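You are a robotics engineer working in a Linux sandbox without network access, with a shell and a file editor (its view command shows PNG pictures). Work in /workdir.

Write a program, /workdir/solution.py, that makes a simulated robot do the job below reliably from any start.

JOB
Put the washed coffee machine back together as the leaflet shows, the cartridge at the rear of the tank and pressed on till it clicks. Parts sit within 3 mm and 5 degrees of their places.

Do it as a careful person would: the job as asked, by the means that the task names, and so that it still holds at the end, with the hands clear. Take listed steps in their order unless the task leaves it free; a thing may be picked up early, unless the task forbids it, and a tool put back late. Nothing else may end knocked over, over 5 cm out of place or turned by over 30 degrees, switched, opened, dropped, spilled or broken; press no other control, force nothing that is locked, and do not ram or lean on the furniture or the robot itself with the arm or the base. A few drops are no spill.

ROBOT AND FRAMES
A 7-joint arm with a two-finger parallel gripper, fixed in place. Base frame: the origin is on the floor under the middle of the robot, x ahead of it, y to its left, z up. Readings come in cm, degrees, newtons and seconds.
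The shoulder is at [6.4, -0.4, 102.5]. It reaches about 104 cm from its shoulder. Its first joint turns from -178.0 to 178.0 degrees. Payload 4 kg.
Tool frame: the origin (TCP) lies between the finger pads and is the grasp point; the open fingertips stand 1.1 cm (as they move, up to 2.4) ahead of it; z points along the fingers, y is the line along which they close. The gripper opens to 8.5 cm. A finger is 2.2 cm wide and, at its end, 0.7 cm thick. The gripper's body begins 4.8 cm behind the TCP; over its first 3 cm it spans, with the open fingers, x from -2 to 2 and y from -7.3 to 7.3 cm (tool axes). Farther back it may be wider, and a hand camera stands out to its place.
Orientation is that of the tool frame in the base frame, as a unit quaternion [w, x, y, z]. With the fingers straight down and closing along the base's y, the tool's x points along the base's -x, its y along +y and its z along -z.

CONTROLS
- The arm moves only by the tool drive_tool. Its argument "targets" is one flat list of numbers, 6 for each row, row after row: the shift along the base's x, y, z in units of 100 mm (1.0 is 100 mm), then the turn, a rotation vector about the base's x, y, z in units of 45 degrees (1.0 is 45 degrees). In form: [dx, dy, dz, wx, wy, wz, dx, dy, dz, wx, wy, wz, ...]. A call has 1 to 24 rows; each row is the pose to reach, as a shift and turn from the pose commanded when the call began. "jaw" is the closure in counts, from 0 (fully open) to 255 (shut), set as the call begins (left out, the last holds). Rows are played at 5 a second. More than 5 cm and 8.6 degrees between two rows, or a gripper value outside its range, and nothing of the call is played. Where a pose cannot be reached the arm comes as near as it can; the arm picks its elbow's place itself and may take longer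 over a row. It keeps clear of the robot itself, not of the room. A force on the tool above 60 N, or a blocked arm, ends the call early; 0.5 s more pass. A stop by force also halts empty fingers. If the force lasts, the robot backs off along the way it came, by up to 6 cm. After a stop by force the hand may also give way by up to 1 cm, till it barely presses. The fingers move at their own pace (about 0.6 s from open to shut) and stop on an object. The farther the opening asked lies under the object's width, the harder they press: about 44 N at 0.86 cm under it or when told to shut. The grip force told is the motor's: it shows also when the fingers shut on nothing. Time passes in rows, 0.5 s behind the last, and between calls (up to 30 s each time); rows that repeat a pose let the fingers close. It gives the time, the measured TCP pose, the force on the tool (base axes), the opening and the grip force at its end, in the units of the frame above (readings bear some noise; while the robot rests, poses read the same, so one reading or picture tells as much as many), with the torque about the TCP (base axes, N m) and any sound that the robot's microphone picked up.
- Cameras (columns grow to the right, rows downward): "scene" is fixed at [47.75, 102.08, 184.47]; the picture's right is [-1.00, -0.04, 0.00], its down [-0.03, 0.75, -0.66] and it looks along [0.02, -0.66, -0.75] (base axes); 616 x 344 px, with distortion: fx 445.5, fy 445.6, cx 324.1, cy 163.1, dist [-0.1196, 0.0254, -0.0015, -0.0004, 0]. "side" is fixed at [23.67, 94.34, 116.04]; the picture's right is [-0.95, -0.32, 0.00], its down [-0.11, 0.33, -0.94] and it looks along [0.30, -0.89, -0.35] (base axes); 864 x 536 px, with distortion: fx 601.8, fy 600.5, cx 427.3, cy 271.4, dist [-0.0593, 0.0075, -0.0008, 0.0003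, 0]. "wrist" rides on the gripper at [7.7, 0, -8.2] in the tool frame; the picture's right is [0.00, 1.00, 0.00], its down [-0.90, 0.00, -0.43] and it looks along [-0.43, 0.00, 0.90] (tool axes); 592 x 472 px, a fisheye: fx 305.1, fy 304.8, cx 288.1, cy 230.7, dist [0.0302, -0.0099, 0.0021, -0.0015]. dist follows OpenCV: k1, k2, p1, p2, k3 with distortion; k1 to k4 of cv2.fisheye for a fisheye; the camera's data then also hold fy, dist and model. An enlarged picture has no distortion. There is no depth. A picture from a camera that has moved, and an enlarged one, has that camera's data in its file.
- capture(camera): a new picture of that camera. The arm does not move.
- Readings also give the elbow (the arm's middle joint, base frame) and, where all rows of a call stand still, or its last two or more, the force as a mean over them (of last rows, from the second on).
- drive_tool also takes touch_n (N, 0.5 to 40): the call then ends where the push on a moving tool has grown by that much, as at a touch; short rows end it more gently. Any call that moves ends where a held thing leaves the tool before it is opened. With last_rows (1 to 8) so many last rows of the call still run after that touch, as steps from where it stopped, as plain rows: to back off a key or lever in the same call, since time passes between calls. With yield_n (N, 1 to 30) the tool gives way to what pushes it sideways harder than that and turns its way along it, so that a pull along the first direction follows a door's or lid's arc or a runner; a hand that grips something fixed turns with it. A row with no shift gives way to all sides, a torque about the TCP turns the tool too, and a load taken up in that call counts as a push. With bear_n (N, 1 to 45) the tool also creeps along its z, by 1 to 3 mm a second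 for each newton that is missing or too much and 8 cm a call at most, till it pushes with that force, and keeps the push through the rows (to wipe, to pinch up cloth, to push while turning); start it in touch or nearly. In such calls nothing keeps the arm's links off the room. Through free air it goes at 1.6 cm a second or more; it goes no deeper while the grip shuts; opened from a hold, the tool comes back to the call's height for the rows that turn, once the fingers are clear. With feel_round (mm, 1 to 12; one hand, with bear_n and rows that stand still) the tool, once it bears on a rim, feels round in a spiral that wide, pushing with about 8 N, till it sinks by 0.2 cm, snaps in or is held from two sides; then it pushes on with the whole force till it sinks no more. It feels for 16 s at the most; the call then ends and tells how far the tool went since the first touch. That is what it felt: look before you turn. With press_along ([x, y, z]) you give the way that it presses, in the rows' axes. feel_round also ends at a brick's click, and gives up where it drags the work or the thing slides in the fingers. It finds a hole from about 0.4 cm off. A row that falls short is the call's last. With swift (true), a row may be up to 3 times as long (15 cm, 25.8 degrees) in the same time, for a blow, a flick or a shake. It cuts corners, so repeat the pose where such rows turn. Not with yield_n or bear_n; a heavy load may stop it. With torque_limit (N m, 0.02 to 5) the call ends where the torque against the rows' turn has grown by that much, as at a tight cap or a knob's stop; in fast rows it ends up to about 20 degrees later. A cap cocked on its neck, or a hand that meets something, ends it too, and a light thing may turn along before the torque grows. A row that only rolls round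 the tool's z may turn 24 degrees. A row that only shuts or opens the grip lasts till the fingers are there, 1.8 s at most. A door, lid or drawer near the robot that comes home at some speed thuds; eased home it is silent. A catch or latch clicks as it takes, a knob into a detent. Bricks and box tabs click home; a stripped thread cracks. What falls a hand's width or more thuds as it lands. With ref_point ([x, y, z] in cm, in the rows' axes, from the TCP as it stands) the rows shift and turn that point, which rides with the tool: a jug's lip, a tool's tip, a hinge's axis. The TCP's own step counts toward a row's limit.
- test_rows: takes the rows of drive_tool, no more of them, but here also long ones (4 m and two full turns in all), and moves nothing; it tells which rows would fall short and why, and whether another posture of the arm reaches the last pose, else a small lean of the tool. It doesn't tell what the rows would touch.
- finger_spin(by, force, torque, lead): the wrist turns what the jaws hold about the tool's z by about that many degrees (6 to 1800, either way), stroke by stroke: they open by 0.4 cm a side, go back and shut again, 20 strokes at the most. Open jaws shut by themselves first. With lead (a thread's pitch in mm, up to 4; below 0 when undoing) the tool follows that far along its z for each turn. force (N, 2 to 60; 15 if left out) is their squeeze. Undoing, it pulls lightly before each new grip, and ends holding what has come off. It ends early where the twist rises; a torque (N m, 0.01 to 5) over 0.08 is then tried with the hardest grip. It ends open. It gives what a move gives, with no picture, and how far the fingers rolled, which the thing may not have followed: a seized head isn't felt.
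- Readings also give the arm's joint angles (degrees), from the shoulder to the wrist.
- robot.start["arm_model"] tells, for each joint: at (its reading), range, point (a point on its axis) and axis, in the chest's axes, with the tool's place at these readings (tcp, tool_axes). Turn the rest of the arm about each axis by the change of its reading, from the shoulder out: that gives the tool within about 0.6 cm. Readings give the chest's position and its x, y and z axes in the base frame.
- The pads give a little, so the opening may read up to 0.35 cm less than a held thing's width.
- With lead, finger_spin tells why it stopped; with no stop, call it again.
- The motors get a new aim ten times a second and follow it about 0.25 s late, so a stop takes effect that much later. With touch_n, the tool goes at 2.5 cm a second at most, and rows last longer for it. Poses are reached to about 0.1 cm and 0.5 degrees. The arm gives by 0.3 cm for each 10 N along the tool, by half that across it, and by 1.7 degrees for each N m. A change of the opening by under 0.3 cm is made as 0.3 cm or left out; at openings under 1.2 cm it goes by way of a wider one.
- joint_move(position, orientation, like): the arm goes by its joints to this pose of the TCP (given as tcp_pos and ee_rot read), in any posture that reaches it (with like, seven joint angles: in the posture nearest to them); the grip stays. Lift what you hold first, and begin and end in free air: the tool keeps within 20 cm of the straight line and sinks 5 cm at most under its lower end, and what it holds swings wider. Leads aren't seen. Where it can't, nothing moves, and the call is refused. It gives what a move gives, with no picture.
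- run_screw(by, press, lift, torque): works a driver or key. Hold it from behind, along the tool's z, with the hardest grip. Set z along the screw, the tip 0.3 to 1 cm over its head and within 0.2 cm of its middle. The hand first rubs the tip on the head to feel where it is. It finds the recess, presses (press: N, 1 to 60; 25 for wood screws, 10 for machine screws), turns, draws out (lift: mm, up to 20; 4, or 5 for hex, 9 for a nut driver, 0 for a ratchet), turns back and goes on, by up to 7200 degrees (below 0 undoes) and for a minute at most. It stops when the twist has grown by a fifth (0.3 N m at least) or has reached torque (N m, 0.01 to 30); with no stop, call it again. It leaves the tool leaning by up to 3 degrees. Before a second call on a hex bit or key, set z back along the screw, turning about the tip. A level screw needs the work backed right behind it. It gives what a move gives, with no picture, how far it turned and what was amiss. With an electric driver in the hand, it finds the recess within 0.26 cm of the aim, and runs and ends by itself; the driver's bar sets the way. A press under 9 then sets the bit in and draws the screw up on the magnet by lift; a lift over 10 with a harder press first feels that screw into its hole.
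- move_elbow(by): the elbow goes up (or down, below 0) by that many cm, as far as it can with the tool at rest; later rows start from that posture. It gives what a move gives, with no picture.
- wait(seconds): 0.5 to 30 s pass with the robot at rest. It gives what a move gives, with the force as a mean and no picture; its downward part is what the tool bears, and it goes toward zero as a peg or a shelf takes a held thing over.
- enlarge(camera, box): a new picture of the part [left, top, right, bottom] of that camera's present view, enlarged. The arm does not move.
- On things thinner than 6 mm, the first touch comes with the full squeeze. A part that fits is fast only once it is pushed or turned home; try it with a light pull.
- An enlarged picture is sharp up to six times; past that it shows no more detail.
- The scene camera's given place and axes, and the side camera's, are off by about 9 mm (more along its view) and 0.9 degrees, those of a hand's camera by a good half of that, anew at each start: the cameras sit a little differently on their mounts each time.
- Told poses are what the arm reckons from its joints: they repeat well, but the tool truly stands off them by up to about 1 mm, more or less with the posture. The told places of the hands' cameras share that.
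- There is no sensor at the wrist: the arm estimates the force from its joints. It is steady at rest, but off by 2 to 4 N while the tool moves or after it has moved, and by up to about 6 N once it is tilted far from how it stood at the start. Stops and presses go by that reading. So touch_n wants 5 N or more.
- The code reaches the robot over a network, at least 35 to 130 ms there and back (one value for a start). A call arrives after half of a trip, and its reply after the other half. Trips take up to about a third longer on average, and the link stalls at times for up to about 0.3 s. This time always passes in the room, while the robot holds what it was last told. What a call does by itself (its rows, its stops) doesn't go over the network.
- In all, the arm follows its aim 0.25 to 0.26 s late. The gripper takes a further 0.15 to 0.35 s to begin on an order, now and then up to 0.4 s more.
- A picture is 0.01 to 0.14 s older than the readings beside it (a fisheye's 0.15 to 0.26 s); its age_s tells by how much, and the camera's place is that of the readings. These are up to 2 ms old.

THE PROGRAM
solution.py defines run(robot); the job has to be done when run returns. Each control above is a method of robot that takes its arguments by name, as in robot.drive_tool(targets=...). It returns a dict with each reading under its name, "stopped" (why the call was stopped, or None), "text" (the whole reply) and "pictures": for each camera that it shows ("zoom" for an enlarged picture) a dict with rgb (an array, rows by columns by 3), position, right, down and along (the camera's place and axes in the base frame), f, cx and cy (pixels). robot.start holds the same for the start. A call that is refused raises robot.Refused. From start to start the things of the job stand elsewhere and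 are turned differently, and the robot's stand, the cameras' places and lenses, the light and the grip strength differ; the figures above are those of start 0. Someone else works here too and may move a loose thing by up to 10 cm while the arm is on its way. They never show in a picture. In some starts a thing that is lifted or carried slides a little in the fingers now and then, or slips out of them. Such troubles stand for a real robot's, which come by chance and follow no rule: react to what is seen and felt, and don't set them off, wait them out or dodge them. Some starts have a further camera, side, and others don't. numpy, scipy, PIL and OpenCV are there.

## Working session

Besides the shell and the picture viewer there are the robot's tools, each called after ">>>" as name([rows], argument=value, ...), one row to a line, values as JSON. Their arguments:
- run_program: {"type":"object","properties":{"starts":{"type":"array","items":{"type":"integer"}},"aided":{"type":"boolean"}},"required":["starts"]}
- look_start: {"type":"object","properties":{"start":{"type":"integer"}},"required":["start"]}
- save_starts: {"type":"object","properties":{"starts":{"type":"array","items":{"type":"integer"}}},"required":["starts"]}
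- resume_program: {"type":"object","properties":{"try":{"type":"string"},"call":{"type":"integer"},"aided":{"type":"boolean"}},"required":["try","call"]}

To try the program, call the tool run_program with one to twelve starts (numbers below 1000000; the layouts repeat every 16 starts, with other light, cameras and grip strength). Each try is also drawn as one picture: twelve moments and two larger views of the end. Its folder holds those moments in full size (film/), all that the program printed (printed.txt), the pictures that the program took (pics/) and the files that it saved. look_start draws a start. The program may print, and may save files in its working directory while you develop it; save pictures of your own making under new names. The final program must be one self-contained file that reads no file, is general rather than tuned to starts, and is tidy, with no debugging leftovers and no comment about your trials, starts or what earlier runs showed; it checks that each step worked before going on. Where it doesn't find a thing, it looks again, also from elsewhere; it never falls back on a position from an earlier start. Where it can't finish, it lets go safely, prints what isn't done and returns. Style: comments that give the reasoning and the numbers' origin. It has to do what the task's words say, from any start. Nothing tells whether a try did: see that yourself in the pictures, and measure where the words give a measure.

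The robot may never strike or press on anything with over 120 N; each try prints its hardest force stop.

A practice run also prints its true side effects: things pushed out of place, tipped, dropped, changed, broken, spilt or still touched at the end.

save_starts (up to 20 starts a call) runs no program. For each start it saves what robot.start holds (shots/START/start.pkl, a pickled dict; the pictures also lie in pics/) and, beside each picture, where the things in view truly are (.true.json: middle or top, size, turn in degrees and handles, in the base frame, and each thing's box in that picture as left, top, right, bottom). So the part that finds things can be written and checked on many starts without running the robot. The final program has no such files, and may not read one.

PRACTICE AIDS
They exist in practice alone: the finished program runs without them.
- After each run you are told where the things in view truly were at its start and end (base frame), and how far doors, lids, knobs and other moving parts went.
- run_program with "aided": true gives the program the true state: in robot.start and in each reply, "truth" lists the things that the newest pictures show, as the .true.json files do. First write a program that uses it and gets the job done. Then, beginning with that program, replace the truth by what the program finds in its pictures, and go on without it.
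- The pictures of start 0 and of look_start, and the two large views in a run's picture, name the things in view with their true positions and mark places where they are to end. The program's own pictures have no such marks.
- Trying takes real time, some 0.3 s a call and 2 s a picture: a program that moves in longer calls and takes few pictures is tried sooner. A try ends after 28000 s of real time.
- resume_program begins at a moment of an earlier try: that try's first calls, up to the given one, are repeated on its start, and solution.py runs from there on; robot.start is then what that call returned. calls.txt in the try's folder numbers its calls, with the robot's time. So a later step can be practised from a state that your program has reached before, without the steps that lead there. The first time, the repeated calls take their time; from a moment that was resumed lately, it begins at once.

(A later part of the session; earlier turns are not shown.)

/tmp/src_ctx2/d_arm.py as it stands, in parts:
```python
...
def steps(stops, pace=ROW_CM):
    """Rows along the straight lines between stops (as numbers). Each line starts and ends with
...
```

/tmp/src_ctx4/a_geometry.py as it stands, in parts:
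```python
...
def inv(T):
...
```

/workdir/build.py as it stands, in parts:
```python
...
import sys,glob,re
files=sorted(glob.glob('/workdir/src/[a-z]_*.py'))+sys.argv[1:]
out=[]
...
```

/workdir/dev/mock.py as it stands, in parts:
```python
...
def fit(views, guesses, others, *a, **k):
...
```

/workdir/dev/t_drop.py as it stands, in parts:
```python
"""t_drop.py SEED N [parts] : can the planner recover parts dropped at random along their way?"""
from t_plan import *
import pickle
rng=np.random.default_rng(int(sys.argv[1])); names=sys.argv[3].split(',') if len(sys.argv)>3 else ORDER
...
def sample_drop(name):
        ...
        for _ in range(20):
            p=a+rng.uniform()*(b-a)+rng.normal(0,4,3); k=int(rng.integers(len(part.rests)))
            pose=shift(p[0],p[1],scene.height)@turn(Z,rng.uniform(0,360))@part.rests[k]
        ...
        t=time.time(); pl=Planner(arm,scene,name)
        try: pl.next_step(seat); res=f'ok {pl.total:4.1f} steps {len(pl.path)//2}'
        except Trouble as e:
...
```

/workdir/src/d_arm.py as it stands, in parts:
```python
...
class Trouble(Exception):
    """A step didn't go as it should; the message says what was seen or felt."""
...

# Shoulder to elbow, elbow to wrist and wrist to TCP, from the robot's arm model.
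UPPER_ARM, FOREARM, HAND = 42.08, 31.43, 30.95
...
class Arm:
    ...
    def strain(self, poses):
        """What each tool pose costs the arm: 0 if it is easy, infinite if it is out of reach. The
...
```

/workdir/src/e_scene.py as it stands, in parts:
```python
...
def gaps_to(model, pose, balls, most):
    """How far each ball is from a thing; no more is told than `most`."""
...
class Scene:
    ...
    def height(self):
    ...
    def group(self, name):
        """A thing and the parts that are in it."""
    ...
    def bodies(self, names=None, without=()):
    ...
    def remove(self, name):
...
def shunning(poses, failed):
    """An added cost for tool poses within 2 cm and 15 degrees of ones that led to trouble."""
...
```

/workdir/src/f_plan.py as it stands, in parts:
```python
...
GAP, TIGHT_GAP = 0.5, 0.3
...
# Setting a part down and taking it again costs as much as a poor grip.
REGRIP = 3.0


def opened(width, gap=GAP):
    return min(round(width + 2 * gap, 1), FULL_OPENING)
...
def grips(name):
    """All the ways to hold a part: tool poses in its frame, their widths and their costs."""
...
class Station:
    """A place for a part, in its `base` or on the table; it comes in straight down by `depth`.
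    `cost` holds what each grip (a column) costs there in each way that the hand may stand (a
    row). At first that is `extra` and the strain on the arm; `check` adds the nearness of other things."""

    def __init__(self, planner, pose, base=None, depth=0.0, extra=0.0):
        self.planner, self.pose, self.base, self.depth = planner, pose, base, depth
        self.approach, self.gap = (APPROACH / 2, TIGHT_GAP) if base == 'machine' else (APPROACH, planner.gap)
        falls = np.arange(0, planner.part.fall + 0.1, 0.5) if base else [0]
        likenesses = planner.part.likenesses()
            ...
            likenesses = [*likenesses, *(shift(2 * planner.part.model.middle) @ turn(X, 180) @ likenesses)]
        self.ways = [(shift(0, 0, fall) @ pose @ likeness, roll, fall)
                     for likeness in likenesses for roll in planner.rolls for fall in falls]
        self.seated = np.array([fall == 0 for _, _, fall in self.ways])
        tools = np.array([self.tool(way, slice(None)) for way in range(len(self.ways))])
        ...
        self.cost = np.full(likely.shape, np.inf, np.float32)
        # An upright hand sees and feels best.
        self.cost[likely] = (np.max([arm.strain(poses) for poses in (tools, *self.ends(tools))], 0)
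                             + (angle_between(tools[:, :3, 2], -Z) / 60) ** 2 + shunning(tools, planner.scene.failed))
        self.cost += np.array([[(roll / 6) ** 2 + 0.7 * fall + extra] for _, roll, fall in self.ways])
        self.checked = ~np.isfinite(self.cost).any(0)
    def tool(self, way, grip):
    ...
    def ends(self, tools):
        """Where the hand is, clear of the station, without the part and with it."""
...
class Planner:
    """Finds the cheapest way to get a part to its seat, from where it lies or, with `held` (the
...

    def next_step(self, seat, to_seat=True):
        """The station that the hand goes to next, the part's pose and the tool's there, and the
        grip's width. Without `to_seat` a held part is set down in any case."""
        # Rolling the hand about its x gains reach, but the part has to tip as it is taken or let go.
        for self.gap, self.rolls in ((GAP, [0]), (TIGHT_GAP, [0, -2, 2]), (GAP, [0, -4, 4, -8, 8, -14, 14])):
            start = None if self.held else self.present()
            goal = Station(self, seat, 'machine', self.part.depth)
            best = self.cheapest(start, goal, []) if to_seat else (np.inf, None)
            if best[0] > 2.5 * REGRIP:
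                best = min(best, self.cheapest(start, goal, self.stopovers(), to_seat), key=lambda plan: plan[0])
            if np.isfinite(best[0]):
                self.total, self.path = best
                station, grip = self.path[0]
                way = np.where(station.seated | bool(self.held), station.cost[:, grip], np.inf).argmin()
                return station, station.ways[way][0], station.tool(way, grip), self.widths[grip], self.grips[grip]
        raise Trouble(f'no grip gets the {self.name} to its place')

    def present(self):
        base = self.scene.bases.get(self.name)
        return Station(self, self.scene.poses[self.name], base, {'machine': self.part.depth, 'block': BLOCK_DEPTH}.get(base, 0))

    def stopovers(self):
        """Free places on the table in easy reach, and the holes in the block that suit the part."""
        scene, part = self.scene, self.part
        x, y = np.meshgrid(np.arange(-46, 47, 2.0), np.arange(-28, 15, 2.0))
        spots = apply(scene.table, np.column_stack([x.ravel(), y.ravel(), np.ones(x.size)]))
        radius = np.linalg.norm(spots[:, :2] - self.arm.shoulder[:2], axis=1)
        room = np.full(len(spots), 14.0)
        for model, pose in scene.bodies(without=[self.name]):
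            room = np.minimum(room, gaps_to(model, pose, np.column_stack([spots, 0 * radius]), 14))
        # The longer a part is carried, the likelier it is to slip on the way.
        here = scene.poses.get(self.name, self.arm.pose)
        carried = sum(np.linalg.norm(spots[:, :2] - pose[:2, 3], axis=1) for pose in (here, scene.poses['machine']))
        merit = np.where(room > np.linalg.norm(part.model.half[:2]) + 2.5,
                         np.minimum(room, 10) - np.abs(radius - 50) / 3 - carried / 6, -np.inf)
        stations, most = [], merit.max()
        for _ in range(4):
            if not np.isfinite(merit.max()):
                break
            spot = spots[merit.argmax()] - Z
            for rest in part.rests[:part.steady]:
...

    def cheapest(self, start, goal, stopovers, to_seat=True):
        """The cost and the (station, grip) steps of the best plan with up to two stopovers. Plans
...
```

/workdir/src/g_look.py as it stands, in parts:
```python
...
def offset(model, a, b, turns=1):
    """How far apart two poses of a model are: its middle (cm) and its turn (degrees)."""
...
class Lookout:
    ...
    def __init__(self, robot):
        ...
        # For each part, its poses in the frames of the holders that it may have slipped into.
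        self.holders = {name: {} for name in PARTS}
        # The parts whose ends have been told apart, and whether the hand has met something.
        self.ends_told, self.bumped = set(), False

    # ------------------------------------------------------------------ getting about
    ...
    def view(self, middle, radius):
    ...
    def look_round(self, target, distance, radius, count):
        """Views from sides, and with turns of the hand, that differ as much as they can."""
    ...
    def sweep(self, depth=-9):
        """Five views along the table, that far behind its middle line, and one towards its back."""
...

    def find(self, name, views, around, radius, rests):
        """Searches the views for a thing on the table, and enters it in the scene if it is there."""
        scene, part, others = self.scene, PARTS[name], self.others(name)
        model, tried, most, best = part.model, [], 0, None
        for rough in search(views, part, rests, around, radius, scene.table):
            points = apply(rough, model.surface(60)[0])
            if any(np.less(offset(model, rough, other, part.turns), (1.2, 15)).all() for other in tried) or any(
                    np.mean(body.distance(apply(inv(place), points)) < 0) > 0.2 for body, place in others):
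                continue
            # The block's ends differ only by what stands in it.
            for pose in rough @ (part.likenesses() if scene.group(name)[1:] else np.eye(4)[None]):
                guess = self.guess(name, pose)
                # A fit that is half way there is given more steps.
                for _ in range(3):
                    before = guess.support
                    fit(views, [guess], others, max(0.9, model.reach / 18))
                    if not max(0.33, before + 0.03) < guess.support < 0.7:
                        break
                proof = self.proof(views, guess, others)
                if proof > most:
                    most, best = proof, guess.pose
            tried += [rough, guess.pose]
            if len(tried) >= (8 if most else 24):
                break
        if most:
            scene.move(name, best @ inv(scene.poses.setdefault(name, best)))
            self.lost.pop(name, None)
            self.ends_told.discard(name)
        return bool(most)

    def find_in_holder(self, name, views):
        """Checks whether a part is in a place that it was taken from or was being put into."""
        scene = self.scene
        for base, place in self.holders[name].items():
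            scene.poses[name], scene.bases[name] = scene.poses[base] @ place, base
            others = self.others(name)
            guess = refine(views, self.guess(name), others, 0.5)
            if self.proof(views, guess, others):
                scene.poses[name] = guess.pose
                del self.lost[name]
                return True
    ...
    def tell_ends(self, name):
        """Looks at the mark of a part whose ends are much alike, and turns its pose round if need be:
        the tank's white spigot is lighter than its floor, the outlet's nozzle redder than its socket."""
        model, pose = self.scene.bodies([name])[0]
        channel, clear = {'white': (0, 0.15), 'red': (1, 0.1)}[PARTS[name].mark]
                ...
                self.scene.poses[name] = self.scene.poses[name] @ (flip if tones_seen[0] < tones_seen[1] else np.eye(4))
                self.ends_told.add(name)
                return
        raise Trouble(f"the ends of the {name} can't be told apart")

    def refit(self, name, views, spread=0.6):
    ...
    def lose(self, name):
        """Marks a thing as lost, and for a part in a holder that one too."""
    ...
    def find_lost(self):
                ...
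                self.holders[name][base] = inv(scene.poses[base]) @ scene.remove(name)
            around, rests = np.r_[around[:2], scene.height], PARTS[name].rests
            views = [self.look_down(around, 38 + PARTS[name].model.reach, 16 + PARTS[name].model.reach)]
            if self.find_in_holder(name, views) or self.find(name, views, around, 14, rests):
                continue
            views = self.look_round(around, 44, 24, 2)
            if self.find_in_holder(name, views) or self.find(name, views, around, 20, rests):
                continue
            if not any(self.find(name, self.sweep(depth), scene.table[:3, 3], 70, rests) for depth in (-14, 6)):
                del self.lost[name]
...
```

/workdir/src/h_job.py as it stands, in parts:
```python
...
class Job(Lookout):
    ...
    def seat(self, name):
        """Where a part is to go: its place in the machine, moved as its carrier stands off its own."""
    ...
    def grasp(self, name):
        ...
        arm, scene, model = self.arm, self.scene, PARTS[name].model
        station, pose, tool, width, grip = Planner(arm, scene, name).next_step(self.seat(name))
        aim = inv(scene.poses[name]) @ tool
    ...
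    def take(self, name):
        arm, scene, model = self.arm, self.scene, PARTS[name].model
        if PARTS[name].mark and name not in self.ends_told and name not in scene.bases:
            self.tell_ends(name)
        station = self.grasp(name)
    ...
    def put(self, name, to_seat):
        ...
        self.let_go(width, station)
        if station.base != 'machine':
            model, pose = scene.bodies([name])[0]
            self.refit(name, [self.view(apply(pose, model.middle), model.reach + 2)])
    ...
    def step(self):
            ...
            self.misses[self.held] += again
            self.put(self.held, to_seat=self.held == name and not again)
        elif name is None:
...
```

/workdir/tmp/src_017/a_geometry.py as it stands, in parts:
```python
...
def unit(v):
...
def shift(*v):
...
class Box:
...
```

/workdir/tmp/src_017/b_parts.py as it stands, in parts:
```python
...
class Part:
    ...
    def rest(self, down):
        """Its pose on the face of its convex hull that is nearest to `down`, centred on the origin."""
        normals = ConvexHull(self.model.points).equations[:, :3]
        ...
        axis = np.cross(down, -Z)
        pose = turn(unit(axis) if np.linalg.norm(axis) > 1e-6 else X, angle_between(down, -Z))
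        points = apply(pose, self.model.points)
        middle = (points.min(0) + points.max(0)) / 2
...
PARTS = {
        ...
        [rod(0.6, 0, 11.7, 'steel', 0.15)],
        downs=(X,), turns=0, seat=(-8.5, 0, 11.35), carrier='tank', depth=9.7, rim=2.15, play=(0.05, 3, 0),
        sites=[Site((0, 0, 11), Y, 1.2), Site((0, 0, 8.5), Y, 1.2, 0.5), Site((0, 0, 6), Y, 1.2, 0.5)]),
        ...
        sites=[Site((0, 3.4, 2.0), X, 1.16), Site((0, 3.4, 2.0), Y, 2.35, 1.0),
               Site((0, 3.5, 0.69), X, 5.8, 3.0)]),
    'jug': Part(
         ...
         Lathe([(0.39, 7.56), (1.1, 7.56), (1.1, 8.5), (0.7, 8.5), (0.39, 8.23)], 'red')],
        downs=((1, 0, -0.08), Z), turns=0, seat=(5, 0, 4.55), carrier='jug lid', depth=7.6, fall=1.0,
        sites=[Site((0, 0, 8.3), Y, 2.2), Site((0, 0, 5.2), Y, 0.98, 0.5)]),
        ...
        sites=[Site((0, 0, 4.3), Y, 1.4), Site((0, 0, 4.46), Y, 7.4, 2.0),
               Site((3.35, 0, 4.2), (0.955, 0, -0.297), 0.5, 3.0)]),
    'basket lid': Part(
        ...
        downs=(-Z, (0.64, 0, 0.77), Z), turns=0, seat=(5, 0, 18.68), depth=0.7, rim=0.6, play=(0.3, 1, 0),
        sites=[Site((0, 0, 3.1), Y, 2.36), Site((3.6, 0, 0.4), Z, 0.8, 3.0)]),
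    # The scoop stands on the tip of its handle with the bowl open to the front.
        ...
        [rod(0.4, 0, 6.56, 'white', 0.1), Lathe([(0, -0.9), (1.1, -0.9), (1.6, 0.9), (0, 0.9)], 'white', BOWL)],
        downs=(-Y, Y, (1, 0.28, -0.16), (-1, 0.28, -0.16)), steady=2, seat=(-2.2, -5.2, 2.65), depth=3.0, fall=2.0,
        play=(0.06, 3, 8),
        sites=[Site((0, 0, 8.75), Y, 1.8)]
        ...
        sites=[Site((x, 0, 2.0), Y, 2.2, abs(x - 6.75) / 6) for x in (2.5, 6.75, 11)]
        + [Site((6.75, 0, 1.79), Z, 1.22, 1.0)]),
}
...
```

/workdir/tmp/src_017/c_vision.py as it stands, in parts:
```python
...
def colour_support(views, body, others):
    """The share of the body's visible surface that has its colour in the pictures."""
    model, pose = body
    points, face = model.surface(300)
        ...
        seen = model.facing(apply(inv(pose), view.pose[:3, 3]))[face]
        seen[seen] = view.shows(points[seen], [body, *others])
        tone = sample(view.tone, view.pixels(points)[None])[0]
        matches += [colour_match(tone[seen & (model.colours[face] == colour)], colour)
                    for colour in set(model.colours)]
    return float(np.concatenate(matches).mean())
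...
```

View /workdir/tmp/a.png

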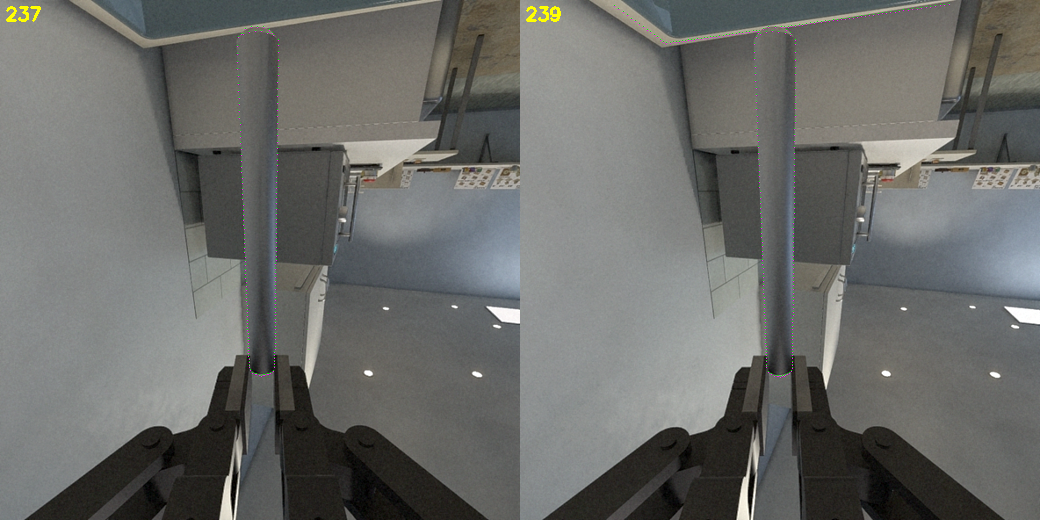

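```bash
cd /workdir; cp -r src tmp/src_021; python3 - <<'E'
import re
def sub(f,a,b,n=1):
    p='/workdir/src/'+f; s=open(p).read(); assert s.count(a)==n,(f,a,s.count(a)); open(p,'w').write(s.replace(a,b))
# parts
sub('b_parts.py','''        pose = turn(unit(axis) if np.linalg.norm(axis) > 1e-6 else X, angle_between(down, -Z))
        points''','''        return self.grounded(turn(unit(axis) if np.linalg.norm(axis) > 1e-6 else X, angle_between(down, -Z)))

    def grounded(self, pose):
        """The part, turned as in that pose, centred on the origin with its lowest point at no height."""
        points''')
sub('b_parts.py',"is nearest to `down`, centred on the origin.","is nearest to `down`.")
sub('b_parts.py',"downs=(X,), turns=0, seat=(-8.5, 0, 11.35)","downs=(X, -Z), turns=0, seat=(-8.5, 0, 11.35)")
sub('b_parts.py',"downs=((1, 0, -0.08), Z), turns=0","downs=((1, 0, -0.08), Z, -Z), turns=0")
sub('b_parts.py',"(-1, 0.28, -0.16)), steady=2, seat=(-2.2, -5.2, 2.65), depth=3.0, fall=2.0,\n        play","(-1, 0.28, -0.16), -Z), steady=2, seat=(-2.2, -5.2, 2.65), depth=3.0,\n        fall=2.0, play")
# planner
sub('f_plan.py','''    row). At first that is `extra` and the strain on the arm; `check` adds the nearness of other things."""

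    def __init__(self, planner, pose, base=None, depth=0.0, extra=0.0):
        self.planner, self.pose, self.base, self.depth = planner, pose, base, depth
''','''    row). At first that is `extra` and the strain on the arm; `check` adds the nearness of other things.
    With `tilts`, a choice of poses at that place, the part is left there to fall over."""

    def __init__(self, planner, pose, base=None, depth=0.0, extra=0.0, tilts=None):
        self.planner, self.pose, self.base, self.depth, self.tilts = planner, pose, base, depth, tilts
''')
sub('f_plan.py','''        self.ways = [(shift(0, 0, fall) @ pose @ likeness, roll, fall)
                     for likeness in likenesses for roll in planner.rolls for fall in falls]
''','''        self.ways = [(shift(0, 0, fall) @ pose @ tilt @ likeness, roll, fall) for tilt in tilts or [np.eye(4)]
                     for likeness in likenesses for roll in planner.rolls for fall in falls]
''')
sub('f_plan.py','''        # An upright hand sees and feels best.
        self.cost[likely] = (np.max([arm.strain(poses) for poses in (tools, *self.ends(tools))], 0)
                             + (angle_between(tools[:, :3, 2], -Z) / 60) ** 2 + shunning(tools, planner.scene.failed))
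''','''        # An upright hand sees and feels best, and a camera that looks up can't line a part up with its holder.
        blind = np.maximum(angle_between(tools[:, :3, :3] @ SIGHT, -Z) - 65, 0) * bool(base)
        self.cost[likely] = (np.max([arm.strain(poses) for poses in (tools, *self.ends(tools))], 0) + (blind / 15) ** 2
                             + (angle_between(tools[:, :3, 2], -Z) / 60) ** 2 + shunning(tools, planner.scene.failed))
''')
sub('f_plan.py','''REGRIP = 3.0
''','''REGRIP = 3.0
# The way that the wrist camera looks, in the tool's frame.
SIGHT = np.array([-0.43, 0, 0.9])
''')
a=open('/workdir/src/f_plan.py').read(); i=a.index('    def next_step('); j=a.index('    def cheapest(')
new='''    def next_step(self, seat, to_seat=True):
        """The station that the hand goes to next, the part's pose and the tool's there, and the
        grip's width. Without `to_seat` the part is set down on the way in any case."""
        for self.total, self.path in self.plans(seat, to_seat):
            if self.path:
                station, grip = self.path[0]
                way = np.where(station.seated | bool(self.held), station.cost[:, grip], np.inf).argmin()
                if not station.base:
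                    station.pose = station.ways[way][0]
                return station, station.ways[way][0], station.tool(way, grip), self.widths[grip], self.grips[grip]
        raise NoGrip(f'no grip gets the {self.name} to its place')

    def plans(self, seat, to_seat):
        """The best plan by ever more daring means; its steps are None where there is none."""
        # Rolling the hand about its x gains reach, but the part has to tip as it is taken or let go.
        for self.gap, self.rolls in ((GAP, [0]), (TIGHT_GAP, [0, -2, 2]), (GAP, [0, -4, 4, -8, 8, -14, 14])):
            start = None if self.held else self.present()
            goal = Station(self, seat, 'machine', self.part.depth)
            best = self.cheapest(start, goal, []) if to_seat else (np.inf, None)
            if best[0] > 2.5 * REGRIP:
                best = min(best, self.cheapest(start, goal, self.stopovers(), to_seat), key=lambda plan: plan[0])
            yield best
        # A part that has fallen over may be beyond that. It is then set down on an edge, as nearly
        # the right way up as the hand can bring it, and falls the rest of the way.
        part, self.rolls = self.part, [0]
        down = -part.rests[0][2, :3] @ part.likenesses()[:, :3, :3]
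        fallen = 180 if self.held else angle_between(down @ start.pose[:3, :3].T, -Z).min()
        for spot, _, _ in sorted(self.free_spots(), key=lambda place: -place[1])[:1]:
            for tilt in np.arange(15, fallen - 10, 15):
                tilts = [part.grounded(turn(Z, yaw) @ part.rests[0] @ turn(radial(side), tilt))
                         for yaw in range(0, 360, 45) for side in (range(0, 360, 45) if part.turns else [90])]
                yield self.cheapest(start, Station(self, shift(spot), tilts=tilts), [])

    def present(self):
        base = self.scene.bases.get(self.name)
        return Station(self, self.scene.poses[self.name], base, {'machine': self.part.depth, 'block': BLOCK_DEPTH}.get(base, 0))

    def free_spots(self):
        """The four best free places on the table in easy reach, each with the room that there is round
        it and what it is worse by than the first."""
        scene, part = self.scene, self.part
        x, y = np.meshgrid(np.arange(-46, 47, 2.0), np.arange(-28, 15, 2.0))
        spots = apply(scene.table, np.column_stack([x.ravel(), y.ravel(), np.ones(x.size)]))
        radius = np.linalg.norm(spots[:, :2] - self.arm.shoulder[:2], axis=1)
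        room = np.full(len(spots), 14.0)
        for model, pose in scene.bodies(without=[self.name]):
            room = np.minimum(room, gaps_to(model, pose, np.column_stack([spots, 0 * radius]), 14))
        # The longer a part is carried, the likelier it is to slip on the way.
        here = scene.poses.get(self.name, self.arm.pose)
        carried = sum(np.linalg.norm(spots[:, :2] - pose[:2, 3], axis=1) for pose in (here, scene.poses['machine']))
        merit = np.where(room > np.linalg.norm(part.model.half[:2]) + 2.5,
                         np.minimum(room, 10) - np.abs(radius - 50) / 3 - carried / 6, -np.inf)
        found, most = [], merit.max()
        while len(found) < 4 and np.isfinite(merit.max()):
            best = merit.argmax()
            found.append((spots[best] - Z, room[best], (most - merit[best]) / 4))
            merit[np.linalg.norm(spots - spots[best], axis=1) < 12] = -np.inf
        return found

    def stopovers(self):
        """The part's steady rests on the free spots, and the hole in the block that suits it."""
        scene, part, stations = self.scene, self.part, []
        for (spot, room, worse), rest in itertools.product(self.free_spots(), part.rests[:part.steady]):
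            turns = part.turns if abs(rest[2, 2]) > 0.99 else 1
            if room > np.abs(apply(rest, part.model.points)[:, :2]).max() + 2.5:
                stations += [Station(self, shift(spot) @ turn(Z, yaw) @ rest, extra=worse)
                             for yaw in (np.arange(0, 360 / turns, 45) if turns else [0])]
        if self.name in BLOCK_HOLES and 'block' in scene.poses:
            stations += [Station(self, scene.poses['block'] @ BLOCK_HOLES[self.name] @ turn(Z, yaw), 'block', BLOCK_DEPTH)
                         for yaw in (range(0, 360, 30) if part.turns else [0])]
        return stations

'''
open('/workdir/src/f_plan.py','w').write(a[:i]+new+a[j:])
sub('d_arm.py','''# Shoulder to elbow,''','''class NoGrip(Trouble):
    """The hand can't get at a part as it lies, or can't bring it where it is to go."""


# Shoulder to elbow,''')
E
cd dev; python3 - <<'E'
import re
s=open('t_drop.py').read()
s=s.replace("steps {len(pl.path)//2}'","steps {len(pl.path)//2}'+(f' TUMBLE {angle_between(pl.path[1][0].ways[0][0][:3,:3]@part.rests[0][2,:3],Z):.0f}' if pl.path[1][0].tilts else '')")
open('t_drop.py','w').write(s)
E
(timeout 560 python3 t_drop.py 1 20 'tank lid,jug,tank,jug lid,basket' > ../tmp/d1.txt 2>&1 & timeout 560 python3 t_drop.py 2 24 'bracket,mesh,basket lid,outlet arm,tube,scoop' > ../tmp/d2.txt 2>&1; wait); cat ../tmp/d1.txt ../tmp/d2.txt
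```

```text
1_0 L7 tank lid    rest 2 r  68 near 10.7 machine    ok 14.2 steps 1 TUMBLE 105 2s
1_1 L6 jug         rest 1 r  67 near  0.1 machine    FAIL 6s
1_2 L1 tank        rest 1 r  65 near  0.8 machine    ok  5.2 steps 1 1s
1_3 L1 jug lid     rest 0 r  71 near  2.9 machine    ok  1.0 steps 1 1s
1_4 L3 basket      rest 2 r  64 near  2.8 mesh       ok  1.1 steps 1 0s
1_5 L12 tank lid    rest 1 r  79 near  8.0 machine    ok  6.8 steps 1 TUMBLE 60 1s
1_6 L15 jug         rest 3 r  67 near  3.8 mesh       ok  7.3 steps 2 1s
1_7 L3 tank        rest 3 r  63 near  0.4 cartridge  ok  1.8 steps 1 0s
1_8 L8 jug lid     rest 2 r  65 near  2.4 leaflet    ok  8.4 steps 1 TUMBLE 30 44s
1_9 L12 basket      rest 1 r  59 near  0.4 basket lid ok 10.0 steps 1 TUMBLE 45 1s
1_10 L3 tank lid    rest 0 r  66 near  1.0 machine    ok  0.6 steps 1 0s
1_11 L11 jug         rest 3 r  70 near  0.2 machine    ok  8.0 steps 2 1s
1_12 L15 tank        rest 0 r  70 near  0.1 machine    ok  2.6 steps 1 0s
1_13 L0 jug lid     rest 0 r  77 near  5.7 basket lid ok  1.6 steps 1 0s
1_14 L15 basket      rest 0 r  58 near  0.2 machine    ok  0.6 steps 1 0s
1_15 L1 tank lid    rest 2 r  75 near  7.2 machine    ok 17.6 steps 1 TUMBLE 90 3s
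1_16 L4 jug         rest 3 r  65 near  3.8 machine    ok  6.1 steps 2 1s
1_17 L5 tank        rest 3 r  57 near  0.3 machine    ok  7.6 steps 2 0s
1_18 L3 jug lid     rest 0 r  88 near  2.4 leaflet    ok  2.4 steps 1 0s
1_19 L2 basket      rest 1 r  34 near  5.7 mesh       ok  9.7 steps 1 TUMBLE 45 1s
2_0 L1 bracket     rest 2 r  48 near  0.6 outlet arm ok  5.4 steps 1 2s
2_1 L1 mesh        rest 2 r  63 near  3.4 jug        ok  7.3 steps 2 2s
2_2 L0 basket lid  rest 2 r  54 near  0.1 machine    FAIL 20s
2_3 L8 outlet arm  rest 1 r  59 near  4.2 block      FAIL 5s
2_4 L2 tube        rest 1 r  53 near  1.7 block      ok 14.3 steps 2 16s
2_5 L15 scoop       rest 2 r  54 near  2.8 outlet arm ok 13.5 steps 2 3s
2_6 L5 bracket     rest 1 r  36 near  6.4 basket lid ok  6.9 steps 1 TUMBLE 45 4s
2_7 L15 mesh        rest 0 r  55 near 12.4 outlet arm ok  1.4 steps 1 0s
2_8 L8 basket lid  rest 1 r  61 near 11.7 leaflet    ok 10.3 steps 1 1s
2_9 L5 outlet arm  rest 1 r  36 near  0.9 machine    FAIL 4s
2_10 L2 tube        rest 2 r  40 near  0.1 machine    ok  5.2 steps 1 10s
2_11 L9 scoop       rest 1 r  74 near 12.3 machine    ok 13.6 steps 2 3s
2_12 L12 bracket     rest 1 r  49 near  0.7 mesh       ok 12.5 steps 1 TUMBLE 60 5s
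2_13 L6 mesh        rest 0 r  58 near  0.1 machine    ok  0.6 steps 1 0s
2_14 L15 basket lid  rest 1 r  60 near 13.7 leaflet    ok 10.7 steps 1 1s
2_15 L1 outlet arm  rest 1 r  45 near  4.2 machine    FAIL 4s
2_16 L1 tube        rest 1 r  53 near  3.1 machine    ok 15.9 steps 2 8s
2_17 L14 scoop       rest 3 r  51 near  1.9 machine    ok 20.5 steps 2 31s
2_18 L0 bracket     rest 0 r  40 near  4.9 outlet arm ok  1.4 steps 1 0s
2_19 L2 mesh        rest 1 r  45 near  0.5 machine    FAIL 4s
2_20 L12 basket lid  rest 1 r  61 near 13.6 machine    ok 14.1 steps 1 4s
2_21 L15 outlet arm  rest 3 r  54 near  6.4 machine    ok  3.3 steps 1 TUMBLE 30 7s
2_22 L15 tube        rest 2 r  73 near  1.9 machine    ok  3.1 steps 1 1s
2_23 L9 scoop       rest 4 r  70 near  5.1 machine    ok  4.7 steps 1 0s
```

```bash
cd /workdir; cat > dev/ed.py <<'E'
def sub(f,a,b,n=1):
    p='/workdir/src/'+f; s=open(p).read(); assert s.count(a)==n,(f,a,s.count(a)); open(p,'w').write(s.replace(a,b))
def between(f,a,b,new):
    p='/workdir/src/'+f; s=open(p).read(); i=s.index(a); j=s.index(b,i) if b else len(s); open(p,'w').write(s[:i]+new+s[j:])
E
cd dev; python3 - <<'E'
from ed import *
sub('b_parts.py',"Site((0, 3.5, 0.69), X, 5.8, 3.0)]),","Site((0, 3.5, 0.69), X, 5.8, 3.0), Site((2.3, 0, 0.41), Z, 0.83, 3.0)]),")
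sub('b_parts.py',"Site((3.35, 0, 4.2), (0.955, 0, -0.297), 0.5, 3.0)]),","Site((3.35, 0, 4.2), (0.955, 0, -0.297), 0.5, 3.0), Site((0, 0, 0.4), Y, 5.0, 3.0)]),")
sub('b_parts.py',"+ [Site((6.75, 0, 1.79), Z, 1.22, 1.0)]),","+ [Site((6.75, 0, 1.79), Z, 1.22, 1.0), Site((0, 0, 0.4), X, 2.14, 2.0)]\n        + [Site((x, 0, 1.4), Y, 2.2, 2.0) for x in (2.5, 11)]),")
s=open('t_drop.py').read()
s=s.replace("k=int(rng.integers(len(part.rests)))","k=int(rng.integers(int(os.environ.get('K0',0)),len(part.rests)))")
s=s.replace("import pickle","import pickle,os")
open('t_drop.py','w').write(s)
E
(K0=1 timeout 500 python3 t_drop.py 3 30 'tank lid,jug,outlet arm' > ../tmp/d1.txt 2>&1 & K0=1 timeout 500 python3 t_drop.py 4 30 'mesh,jug lid,basket lid,bracket,tank' > ../tmp/d2.txt 2>&1; wait); cat ../tmp/d1.txt ../tmp/d2.txt | sort -k3,4 | cut -c1-90
```

```text
4_12 L5 basket lid  rest 2 r  49 near  3.4 machine    FAIL 18s
4_17 L14 basket lid  rest 1 r  77 near 18.9 leaflet    FAIL 9s
4_2 L1 basket lid  rest 1 r  53 near  9.3 machine    ok 10.5 steps 1 1s
4_22 L10 basket lid  rest 2 r  63 near 18.0 leaflet    FAIL 16s
4_27 L9 basket lid  rest 1 r  62 near 11.6 machine    ok 10.2 steps 1 1s
4_7 L15 basket lid  rest 2 r  52 near  9.0 outlet arm FAIL 19s
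4_13 L4 bracket     rest 3 r  46 near  2.2 mesh       ok  8.6 steps 1 0s
4_18 L3 bracket     rest 2 r  56 near  1.1 outlet arm ok  5.2 steps 1 0s
4_23 L15 bracket     rest 1 r  70 near  1.9 machine    ok  8.5 steps 1 TUMBLE 60 4s
4_28 L12 bracket     rest 3 r  48 near  2.2 mesh       ok  7.3 steps 1 0s
4_3 L3 bracket     rest 1 r  62 near  0.5 mesh       ok 12.2 steps 1 TUMBLE 60 5s
4_8 L10 bracket     rest 2 r  39 near  4.0 machine    ok  5.2 steps 1 0s
3_1 L9 jug         rest 3 r  64 near  2.5 basket lid ok  6.0 steps 2 2s
3_10 L3 jug         rest 2 r  86 near  0.9 leaflet    ok 12.1 steps 2 1s
3_13 L0 jug         rest 1 r  71 near  4.7 mesh       ok 10.5 steps 1 TUMBLE 45 2s
3_16 L1 jug         rest 1 r  75 near  0.6 leaflet    ok 15.8 steps 1 TUMBLE 30 2s
3_19 L0 jug         rest 1 r  70 near  2.3 machine    ok 11.8 steps 1 TUMBLE 45 2s
3_22 L14 jug         rest 2 r  75 near  2.1 machine    ok  4.0 steps 1 TUMBLE 30 3s
3_25 L1 jug         rest 1 r  73 near  4.2 mesh       ok 10.6 steps 1 TUMBLE 90 3s
3_28 L11 jug         rest 1 r  75 near  4.5 mesh       ok  8.1 steps 1 TUMBLE 105 3s
3_4 L9 jug         rest 3 r  72 near  4.4 leaflet    ok  5.0 steps 1 TUMBLE 15 2s
3_7 L15 jug         rest 3 r  65 near  2.2 bracket    ok  7.3 steps 2 1s
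4_1 L9 jug lid     rest 2 r  61 near  5.3 basket lid ok  6.5 steps 1 TUMBLE 30 37s
4_11 L8 jug lid     rest 1 r  60 near  1.6 machine    ok  9.5 steps 1 TUMBLE 60 16s
4_16 L13 jug lid     rest 2 r  71 near  3.0 mesh       ok  6.2 steps 1 TUMBLE 30 36s
4_21 L9 jug lid     rest 2 r  59 near  2.8 basket lid ok 11.0 steps 1 TUMBLE 30 17s
4_26 L13 jug lid     rest 1 r  76 near  0.9 basket lid ok 10.6 steps 1 TUMBLE 60 12s
4_6 L11 jug lid     rest 1 r  74 near  6.7 mesh       ok  8.0 steps 1 TUMBLE 60 16s
4_0 L11 mesh        rest 2 r  62 near  4.5 machine    ok  5.9 steps 2 2s
4_10 L15 mesh        rest 2 r  61 near  6.7 machine    ok  1.5 steps 1 0s
4_15 L9 mesh        rest 2 r  47 near  0.5 machine    ok  1.5 steps 1 0s
4_20 L0 mesh        rest 2 r  47 near  0.5 machine    ok  1.1 steps 1 0s
4_25 L13 mesh        rest 1 r  63 near  3.1 machine    ok  6.4 steps 1 TUMBLE 60 7s
4_5 L5 mesh        rest 1 r  68 near  7.2 basket lid ok  6.5 steps 1 TUMBLE 60 7s
3_11 L6 outlet arm  rest 1 r  48 near  3.8 machine    ok 11.6 steps 1 TUMBLE 45 3s
3_14 L14 outlet arm  rest 1 r  76 near  5.3 machine    ok  7.4 steps 1 TUMBLE 45 3s
3_17 L0 outlet arm  rest 2 r  43 near  0.5 block      ok 12.4 steps 1 3s
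3_2 L4 outlet arm  rest 1 r  70 near  0.3 machine    ok 13.5 steps 1 TUMBLE 60 4s
3_20 L11 outlet arm  rest 1 r  51 near  1.5 machine    ok  8.1 steps 1 TUMBLE 45 3s
3_23 L15 outlet arm  rest 1 r  51 near  3.3 machine    ok 10.7 steps 1 TUMBLE 45 5s
3_26 L5 outlet arm  rest 2 r  30 near  3.9 machine    ok  4.3 steps 1 TUMBLE 30 12s
3_29 L5 outlet arm  rest 2 r  37 near  0.3 machine    ok 12.5 steps 1 7s
3_5 L3 outlet arm  rest 3 r  58 near  2.4 machine    ok  7.2 steps 1 TUMBLE 30 6s
3_8 L15 outlet arm  rest 2 r  51 near  9.5 block      ok  8.2 steps 1 0s
4_14 L4 tank        rest 3 r  69 near  3.5 machine    ok  6.2 steps 1 0s
4_19 L5 tank        rest 4 r  60 near  1.0 machine    ok  6.5 steps 2 0s
4_24 L3 tank        rest 5 r  71 near  1.9 tank lid   ok  3.5 steps 1 TUMBLE 90 4s
4_29 L4 tank        rest 1 r  66 near  0.9 machine    ok  7.0 steps 2 0s
4_4 L0 tank        rest 2 r  67 near  0.6 machine    FAIL 8s
4_9 L0 tank        rest 1 r  72 near  0.9 machine    ok  4.0 steps 1 0s
3_0 L12 tank lid    rest 1 r  78 near  9.1 block      ok  8.4 steps 1 TUMBLE 75 3s
3_12 L5 tank lid    rest 1 r  62 near  4.4 machine    ok  9.8 steps 1 TUMBLE 45 2s
3_15 L12 tank lid    rest 2 r  64 near  0.3 outlet arm ok 13.9 steps 1 TUMBLE 105 3s
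3_18 L1 tank lid    rest 2 r  84 near 10.9 machine    ok  5.6 steps 1 TUMBLE 30 5s
3_21 L2 tank lid    rest 1 r  65 near  9.8 machine    ok  6.2 steps 1 TUMBLE 60 3s
3_24 L13 tank lid    rest 2 r  50 near  0.5 machine    ok 16.2 steps 1 TUMBLE 90 3s
3_27 L3 tank lid    rest 2 r  64 near 11.2 machine    ok  5.7 steps 1 TUMBLE 30 6s
3_3 L4 tank lid    rest 2 r  71 near  7.2 scoop      ok  8.2 steps 1 TUMBLE 30 3s
3_6 L2 tank lid    rest 2 r  64 near  6.8 machine    ok  8.1 steps 1 TUMBLE 30 5s
3_9 L2 tank lid    rest 1 r  66 near  7.7 machine    ok  9.2 steps 1 TUMBLE 45 3s
```

```bash
cd /workdir/dev; python3 - <<'E'
from ed import *
sub('b_parts.py',"Site((3.6, 0, 0.4), Z, 0.8, 3.0)]),","Site((3.6, 0, 0.4), Z, 0.8, 3.0), Site((0, 0, 0), Y, 7.8, 3.0)]),")
# glass in front of other things
sub('c_vision.py','''    """The share of the body's visible surface that has its colour in the pictures."""
''','''    """The share of the body's visible surface that has its colour in the pictures. Glass has it only
    with the table behind it."""
''')
sub('c_vision.py','''        seen[seen] = view.shows(points[seen], [body, *others])
''','''        seen[seen] = view.shows(points[seen], [body, *others])
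        clear = seen & (model.colours[face] == 'glass')
        seen[clear] = view.shows(view.point_at(view.pixels(points[clear]), view.camera.table[2, 3]), others)
''')
# finding
sub('g_look.py','''        self.holders = {name: {} for name in PARTS}
''','''        self.holders = {name: {} for name in PARTS}
        # For each thing, the poses where it seemed to be till a closer look.
        self.mirages = {name: [] for name in PARTS}
''')
between('g_look.py','    def find(self','    def find_in_holder','''    def find(self, name, views, around, radius, rests):
        """Searches the views for a thing on the table, and enters it in the scene if it is there."""
        scene, part, others = self.scene, PARTS[name], self.others(name)
        model, tried, most, best = part.model, [], 0, None

        def among(pose, poses):
            return any(np.less(offset(model, pose, other, part.turns), (1.2, 15)).all() for other in poses)

        for rough in search(views, part, rests, around, radius, scene.table):
            points = apply(rough, model.surface(60)[0])
            if among(rough, tried) or any(
                    np.mean(body.distance(apply(inv(place), points)) < 0) > 0.2 for body, place in others):
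                continue
            # The block's ends differ only by what stands in it.
            for pose in rough @ (part.likenesses() if scene.group(name)[1:] else np.eye(4)[None]):
                guess = self.guess(name, pose)
                # A fit that is half way there is given more steps.
                for _ in range(3):
                    before = guess.support
                    fit(views, [guess], others, max(0.9, model.reach / 18))
                    if not max(0.33, before + 0.03) < guess.support < 0.7:
                        break
                proof = self.proof(views, guess, others)
                if proof > most and not among(guess.pose, self.mirages[name]):
                    most, best = proof, guess.pose
            tried += [rough, guess.pose]
            if len(tried) >= (8 if most else 24):
                break
        if most:
            scene.move(name, best @ inv(scene.poses.setdefault(name, best)))
            self.lost.pop(name, None)
            self.ends_told.discard(name)
        return bool(most)

    def find_again(self, name, views, around, radius):
        """Finds a lost thing. In one view a small part can be mistaken for the edges of others, so
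        unless it is just where it was, it has to be found in two closer views from other sides too."""
        scene, part = self.scene, PARTS[name]
        before = scene.poses.get(name)
        for _ in range(3):
            if not self.find(name, views, around, radius, part.rests):
                break
            pose = scene.poses[name]
            if name not in ORDER or (before is not None and np.less(offset(part.model, before, pose, part.turns), (0.4, 6)).all()):
                return True
            self.lost[name] = middle = apply(pose, part.model.middle)
            if self.find(name, self.look_round(middle, 24 + part.model.reach, 4 + part.model.reach, 2), middle, 0, part.rests):
                return True
            self.mirages[name].append(scene.remove(name))
        return False

''')
sub('g_look.py','''            around, rests = np.r_[around[:2], scene.height], PARTS[name].rests
''','''            around, self.mirages[name] = np.r_[around[:2], scene.height], []
''')
sub('g_look.py','self.find(name, views, around, 14, rests)','self.find_again(name, views, around, 14)')
sub('g_look.py','self.find(name, views, around, 20, rests)','self.find_again(name, views, around, 20)')
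sub('g_look.py','self.find(name, self.sweep(depth), scene.table[:3, 3], 70, rests)','self.find_again(name, self.sweep(depth), scene.table[:3, 3], 70)')
sub('g_look.py','''                self.ends_told.add(name)
                return
        raise Trouble(f"the ends of the {name} can't be told apart")
''','''                self.ends_told.add(name)
                return
''')
sub('g_look.py','''the outlet's nozzle redder than its socket."""''','''the outlet's nozzle redder than its socket.
        Where the mark can't be seen, as in a tank on its side, the ends stay untold."""''')
sub('g_look.py','''        # The parts whose ends have been told apart, and whether the hand has met something.
        self.ends_told, self.bumped = set(), False''','''        # The parts whose ends have yet to be told apart, and whether the hand has met something.
        self.untold, self.bumped = set(), False''')
sub('g_look.py','self.ends_told.add(name)','self.untold.remove(name)')
sub('g_look.py','            self.ends_told.discard(name)\n','            if part.mark:\n                self.untold.add(name)\n')
sub('h_job.py','''        if PARTS[name].mark and name not in self.ends_told and name not in scene.bases:
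''','''        if name in self.untold:
''')
sub('h_job.py','Planner(arm, scene, name).next_step(self.seat(name))','Planner(arm, scene, name).next_step(self.seat(name), name not in self.untold)')
sub('h_job.py','to_seat=self.held == name and not again)','to_seat=self.held == name and not again and name not in self.untold)')
sub('h_job.py','''        if station.base != 'machine':
            model, pose''','''        if station.tilts:
            self.lose(name)
        elif station.base != 'machine':
            model, pose''')
s=open('mock.py').read().replace('self.ends_told.add(name)','self.untold.discard(name)'); open('mock.py','w').write(s)
E
grep -n ends_told ../src/*.py *.py; sed -n 75,240p ../src/a_geometry.py | grep -n "def \|^class " 
```

```text
5:class Box:
8:    def __init__(self, x, y, z, colour=None, radius=0.0, place=np.eye(4)):
14:    def mesh(self):
28:    def distance(self, points):
33:class Lathe:
36:    def __init__(self, outline, colour=None, place=np.eye(4)):
39:    def mesh(self, n=32):
50:    def distance(self, points):
65:def rod(radius, z0, z1, colour=None, bevel=0.0, place=np.eye(4)):
70:def ring(inner, outer, z0, z1, colour=None, place=np.eye(4)):
74:def along(a, b):
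80:def walls(x, y, z, thickness, colour=None, radius=0.0, place=np.eye(4)):
86:class Model:
89:    def __init__(self, solids, hull=None):
115:    def distance(self, points):
118:    def surface(self, count):
127:    def facing(self, eye):
130:    def hides(self, eye, points, slack=0.03):
148:    def contour(self, eye, spacing):
```

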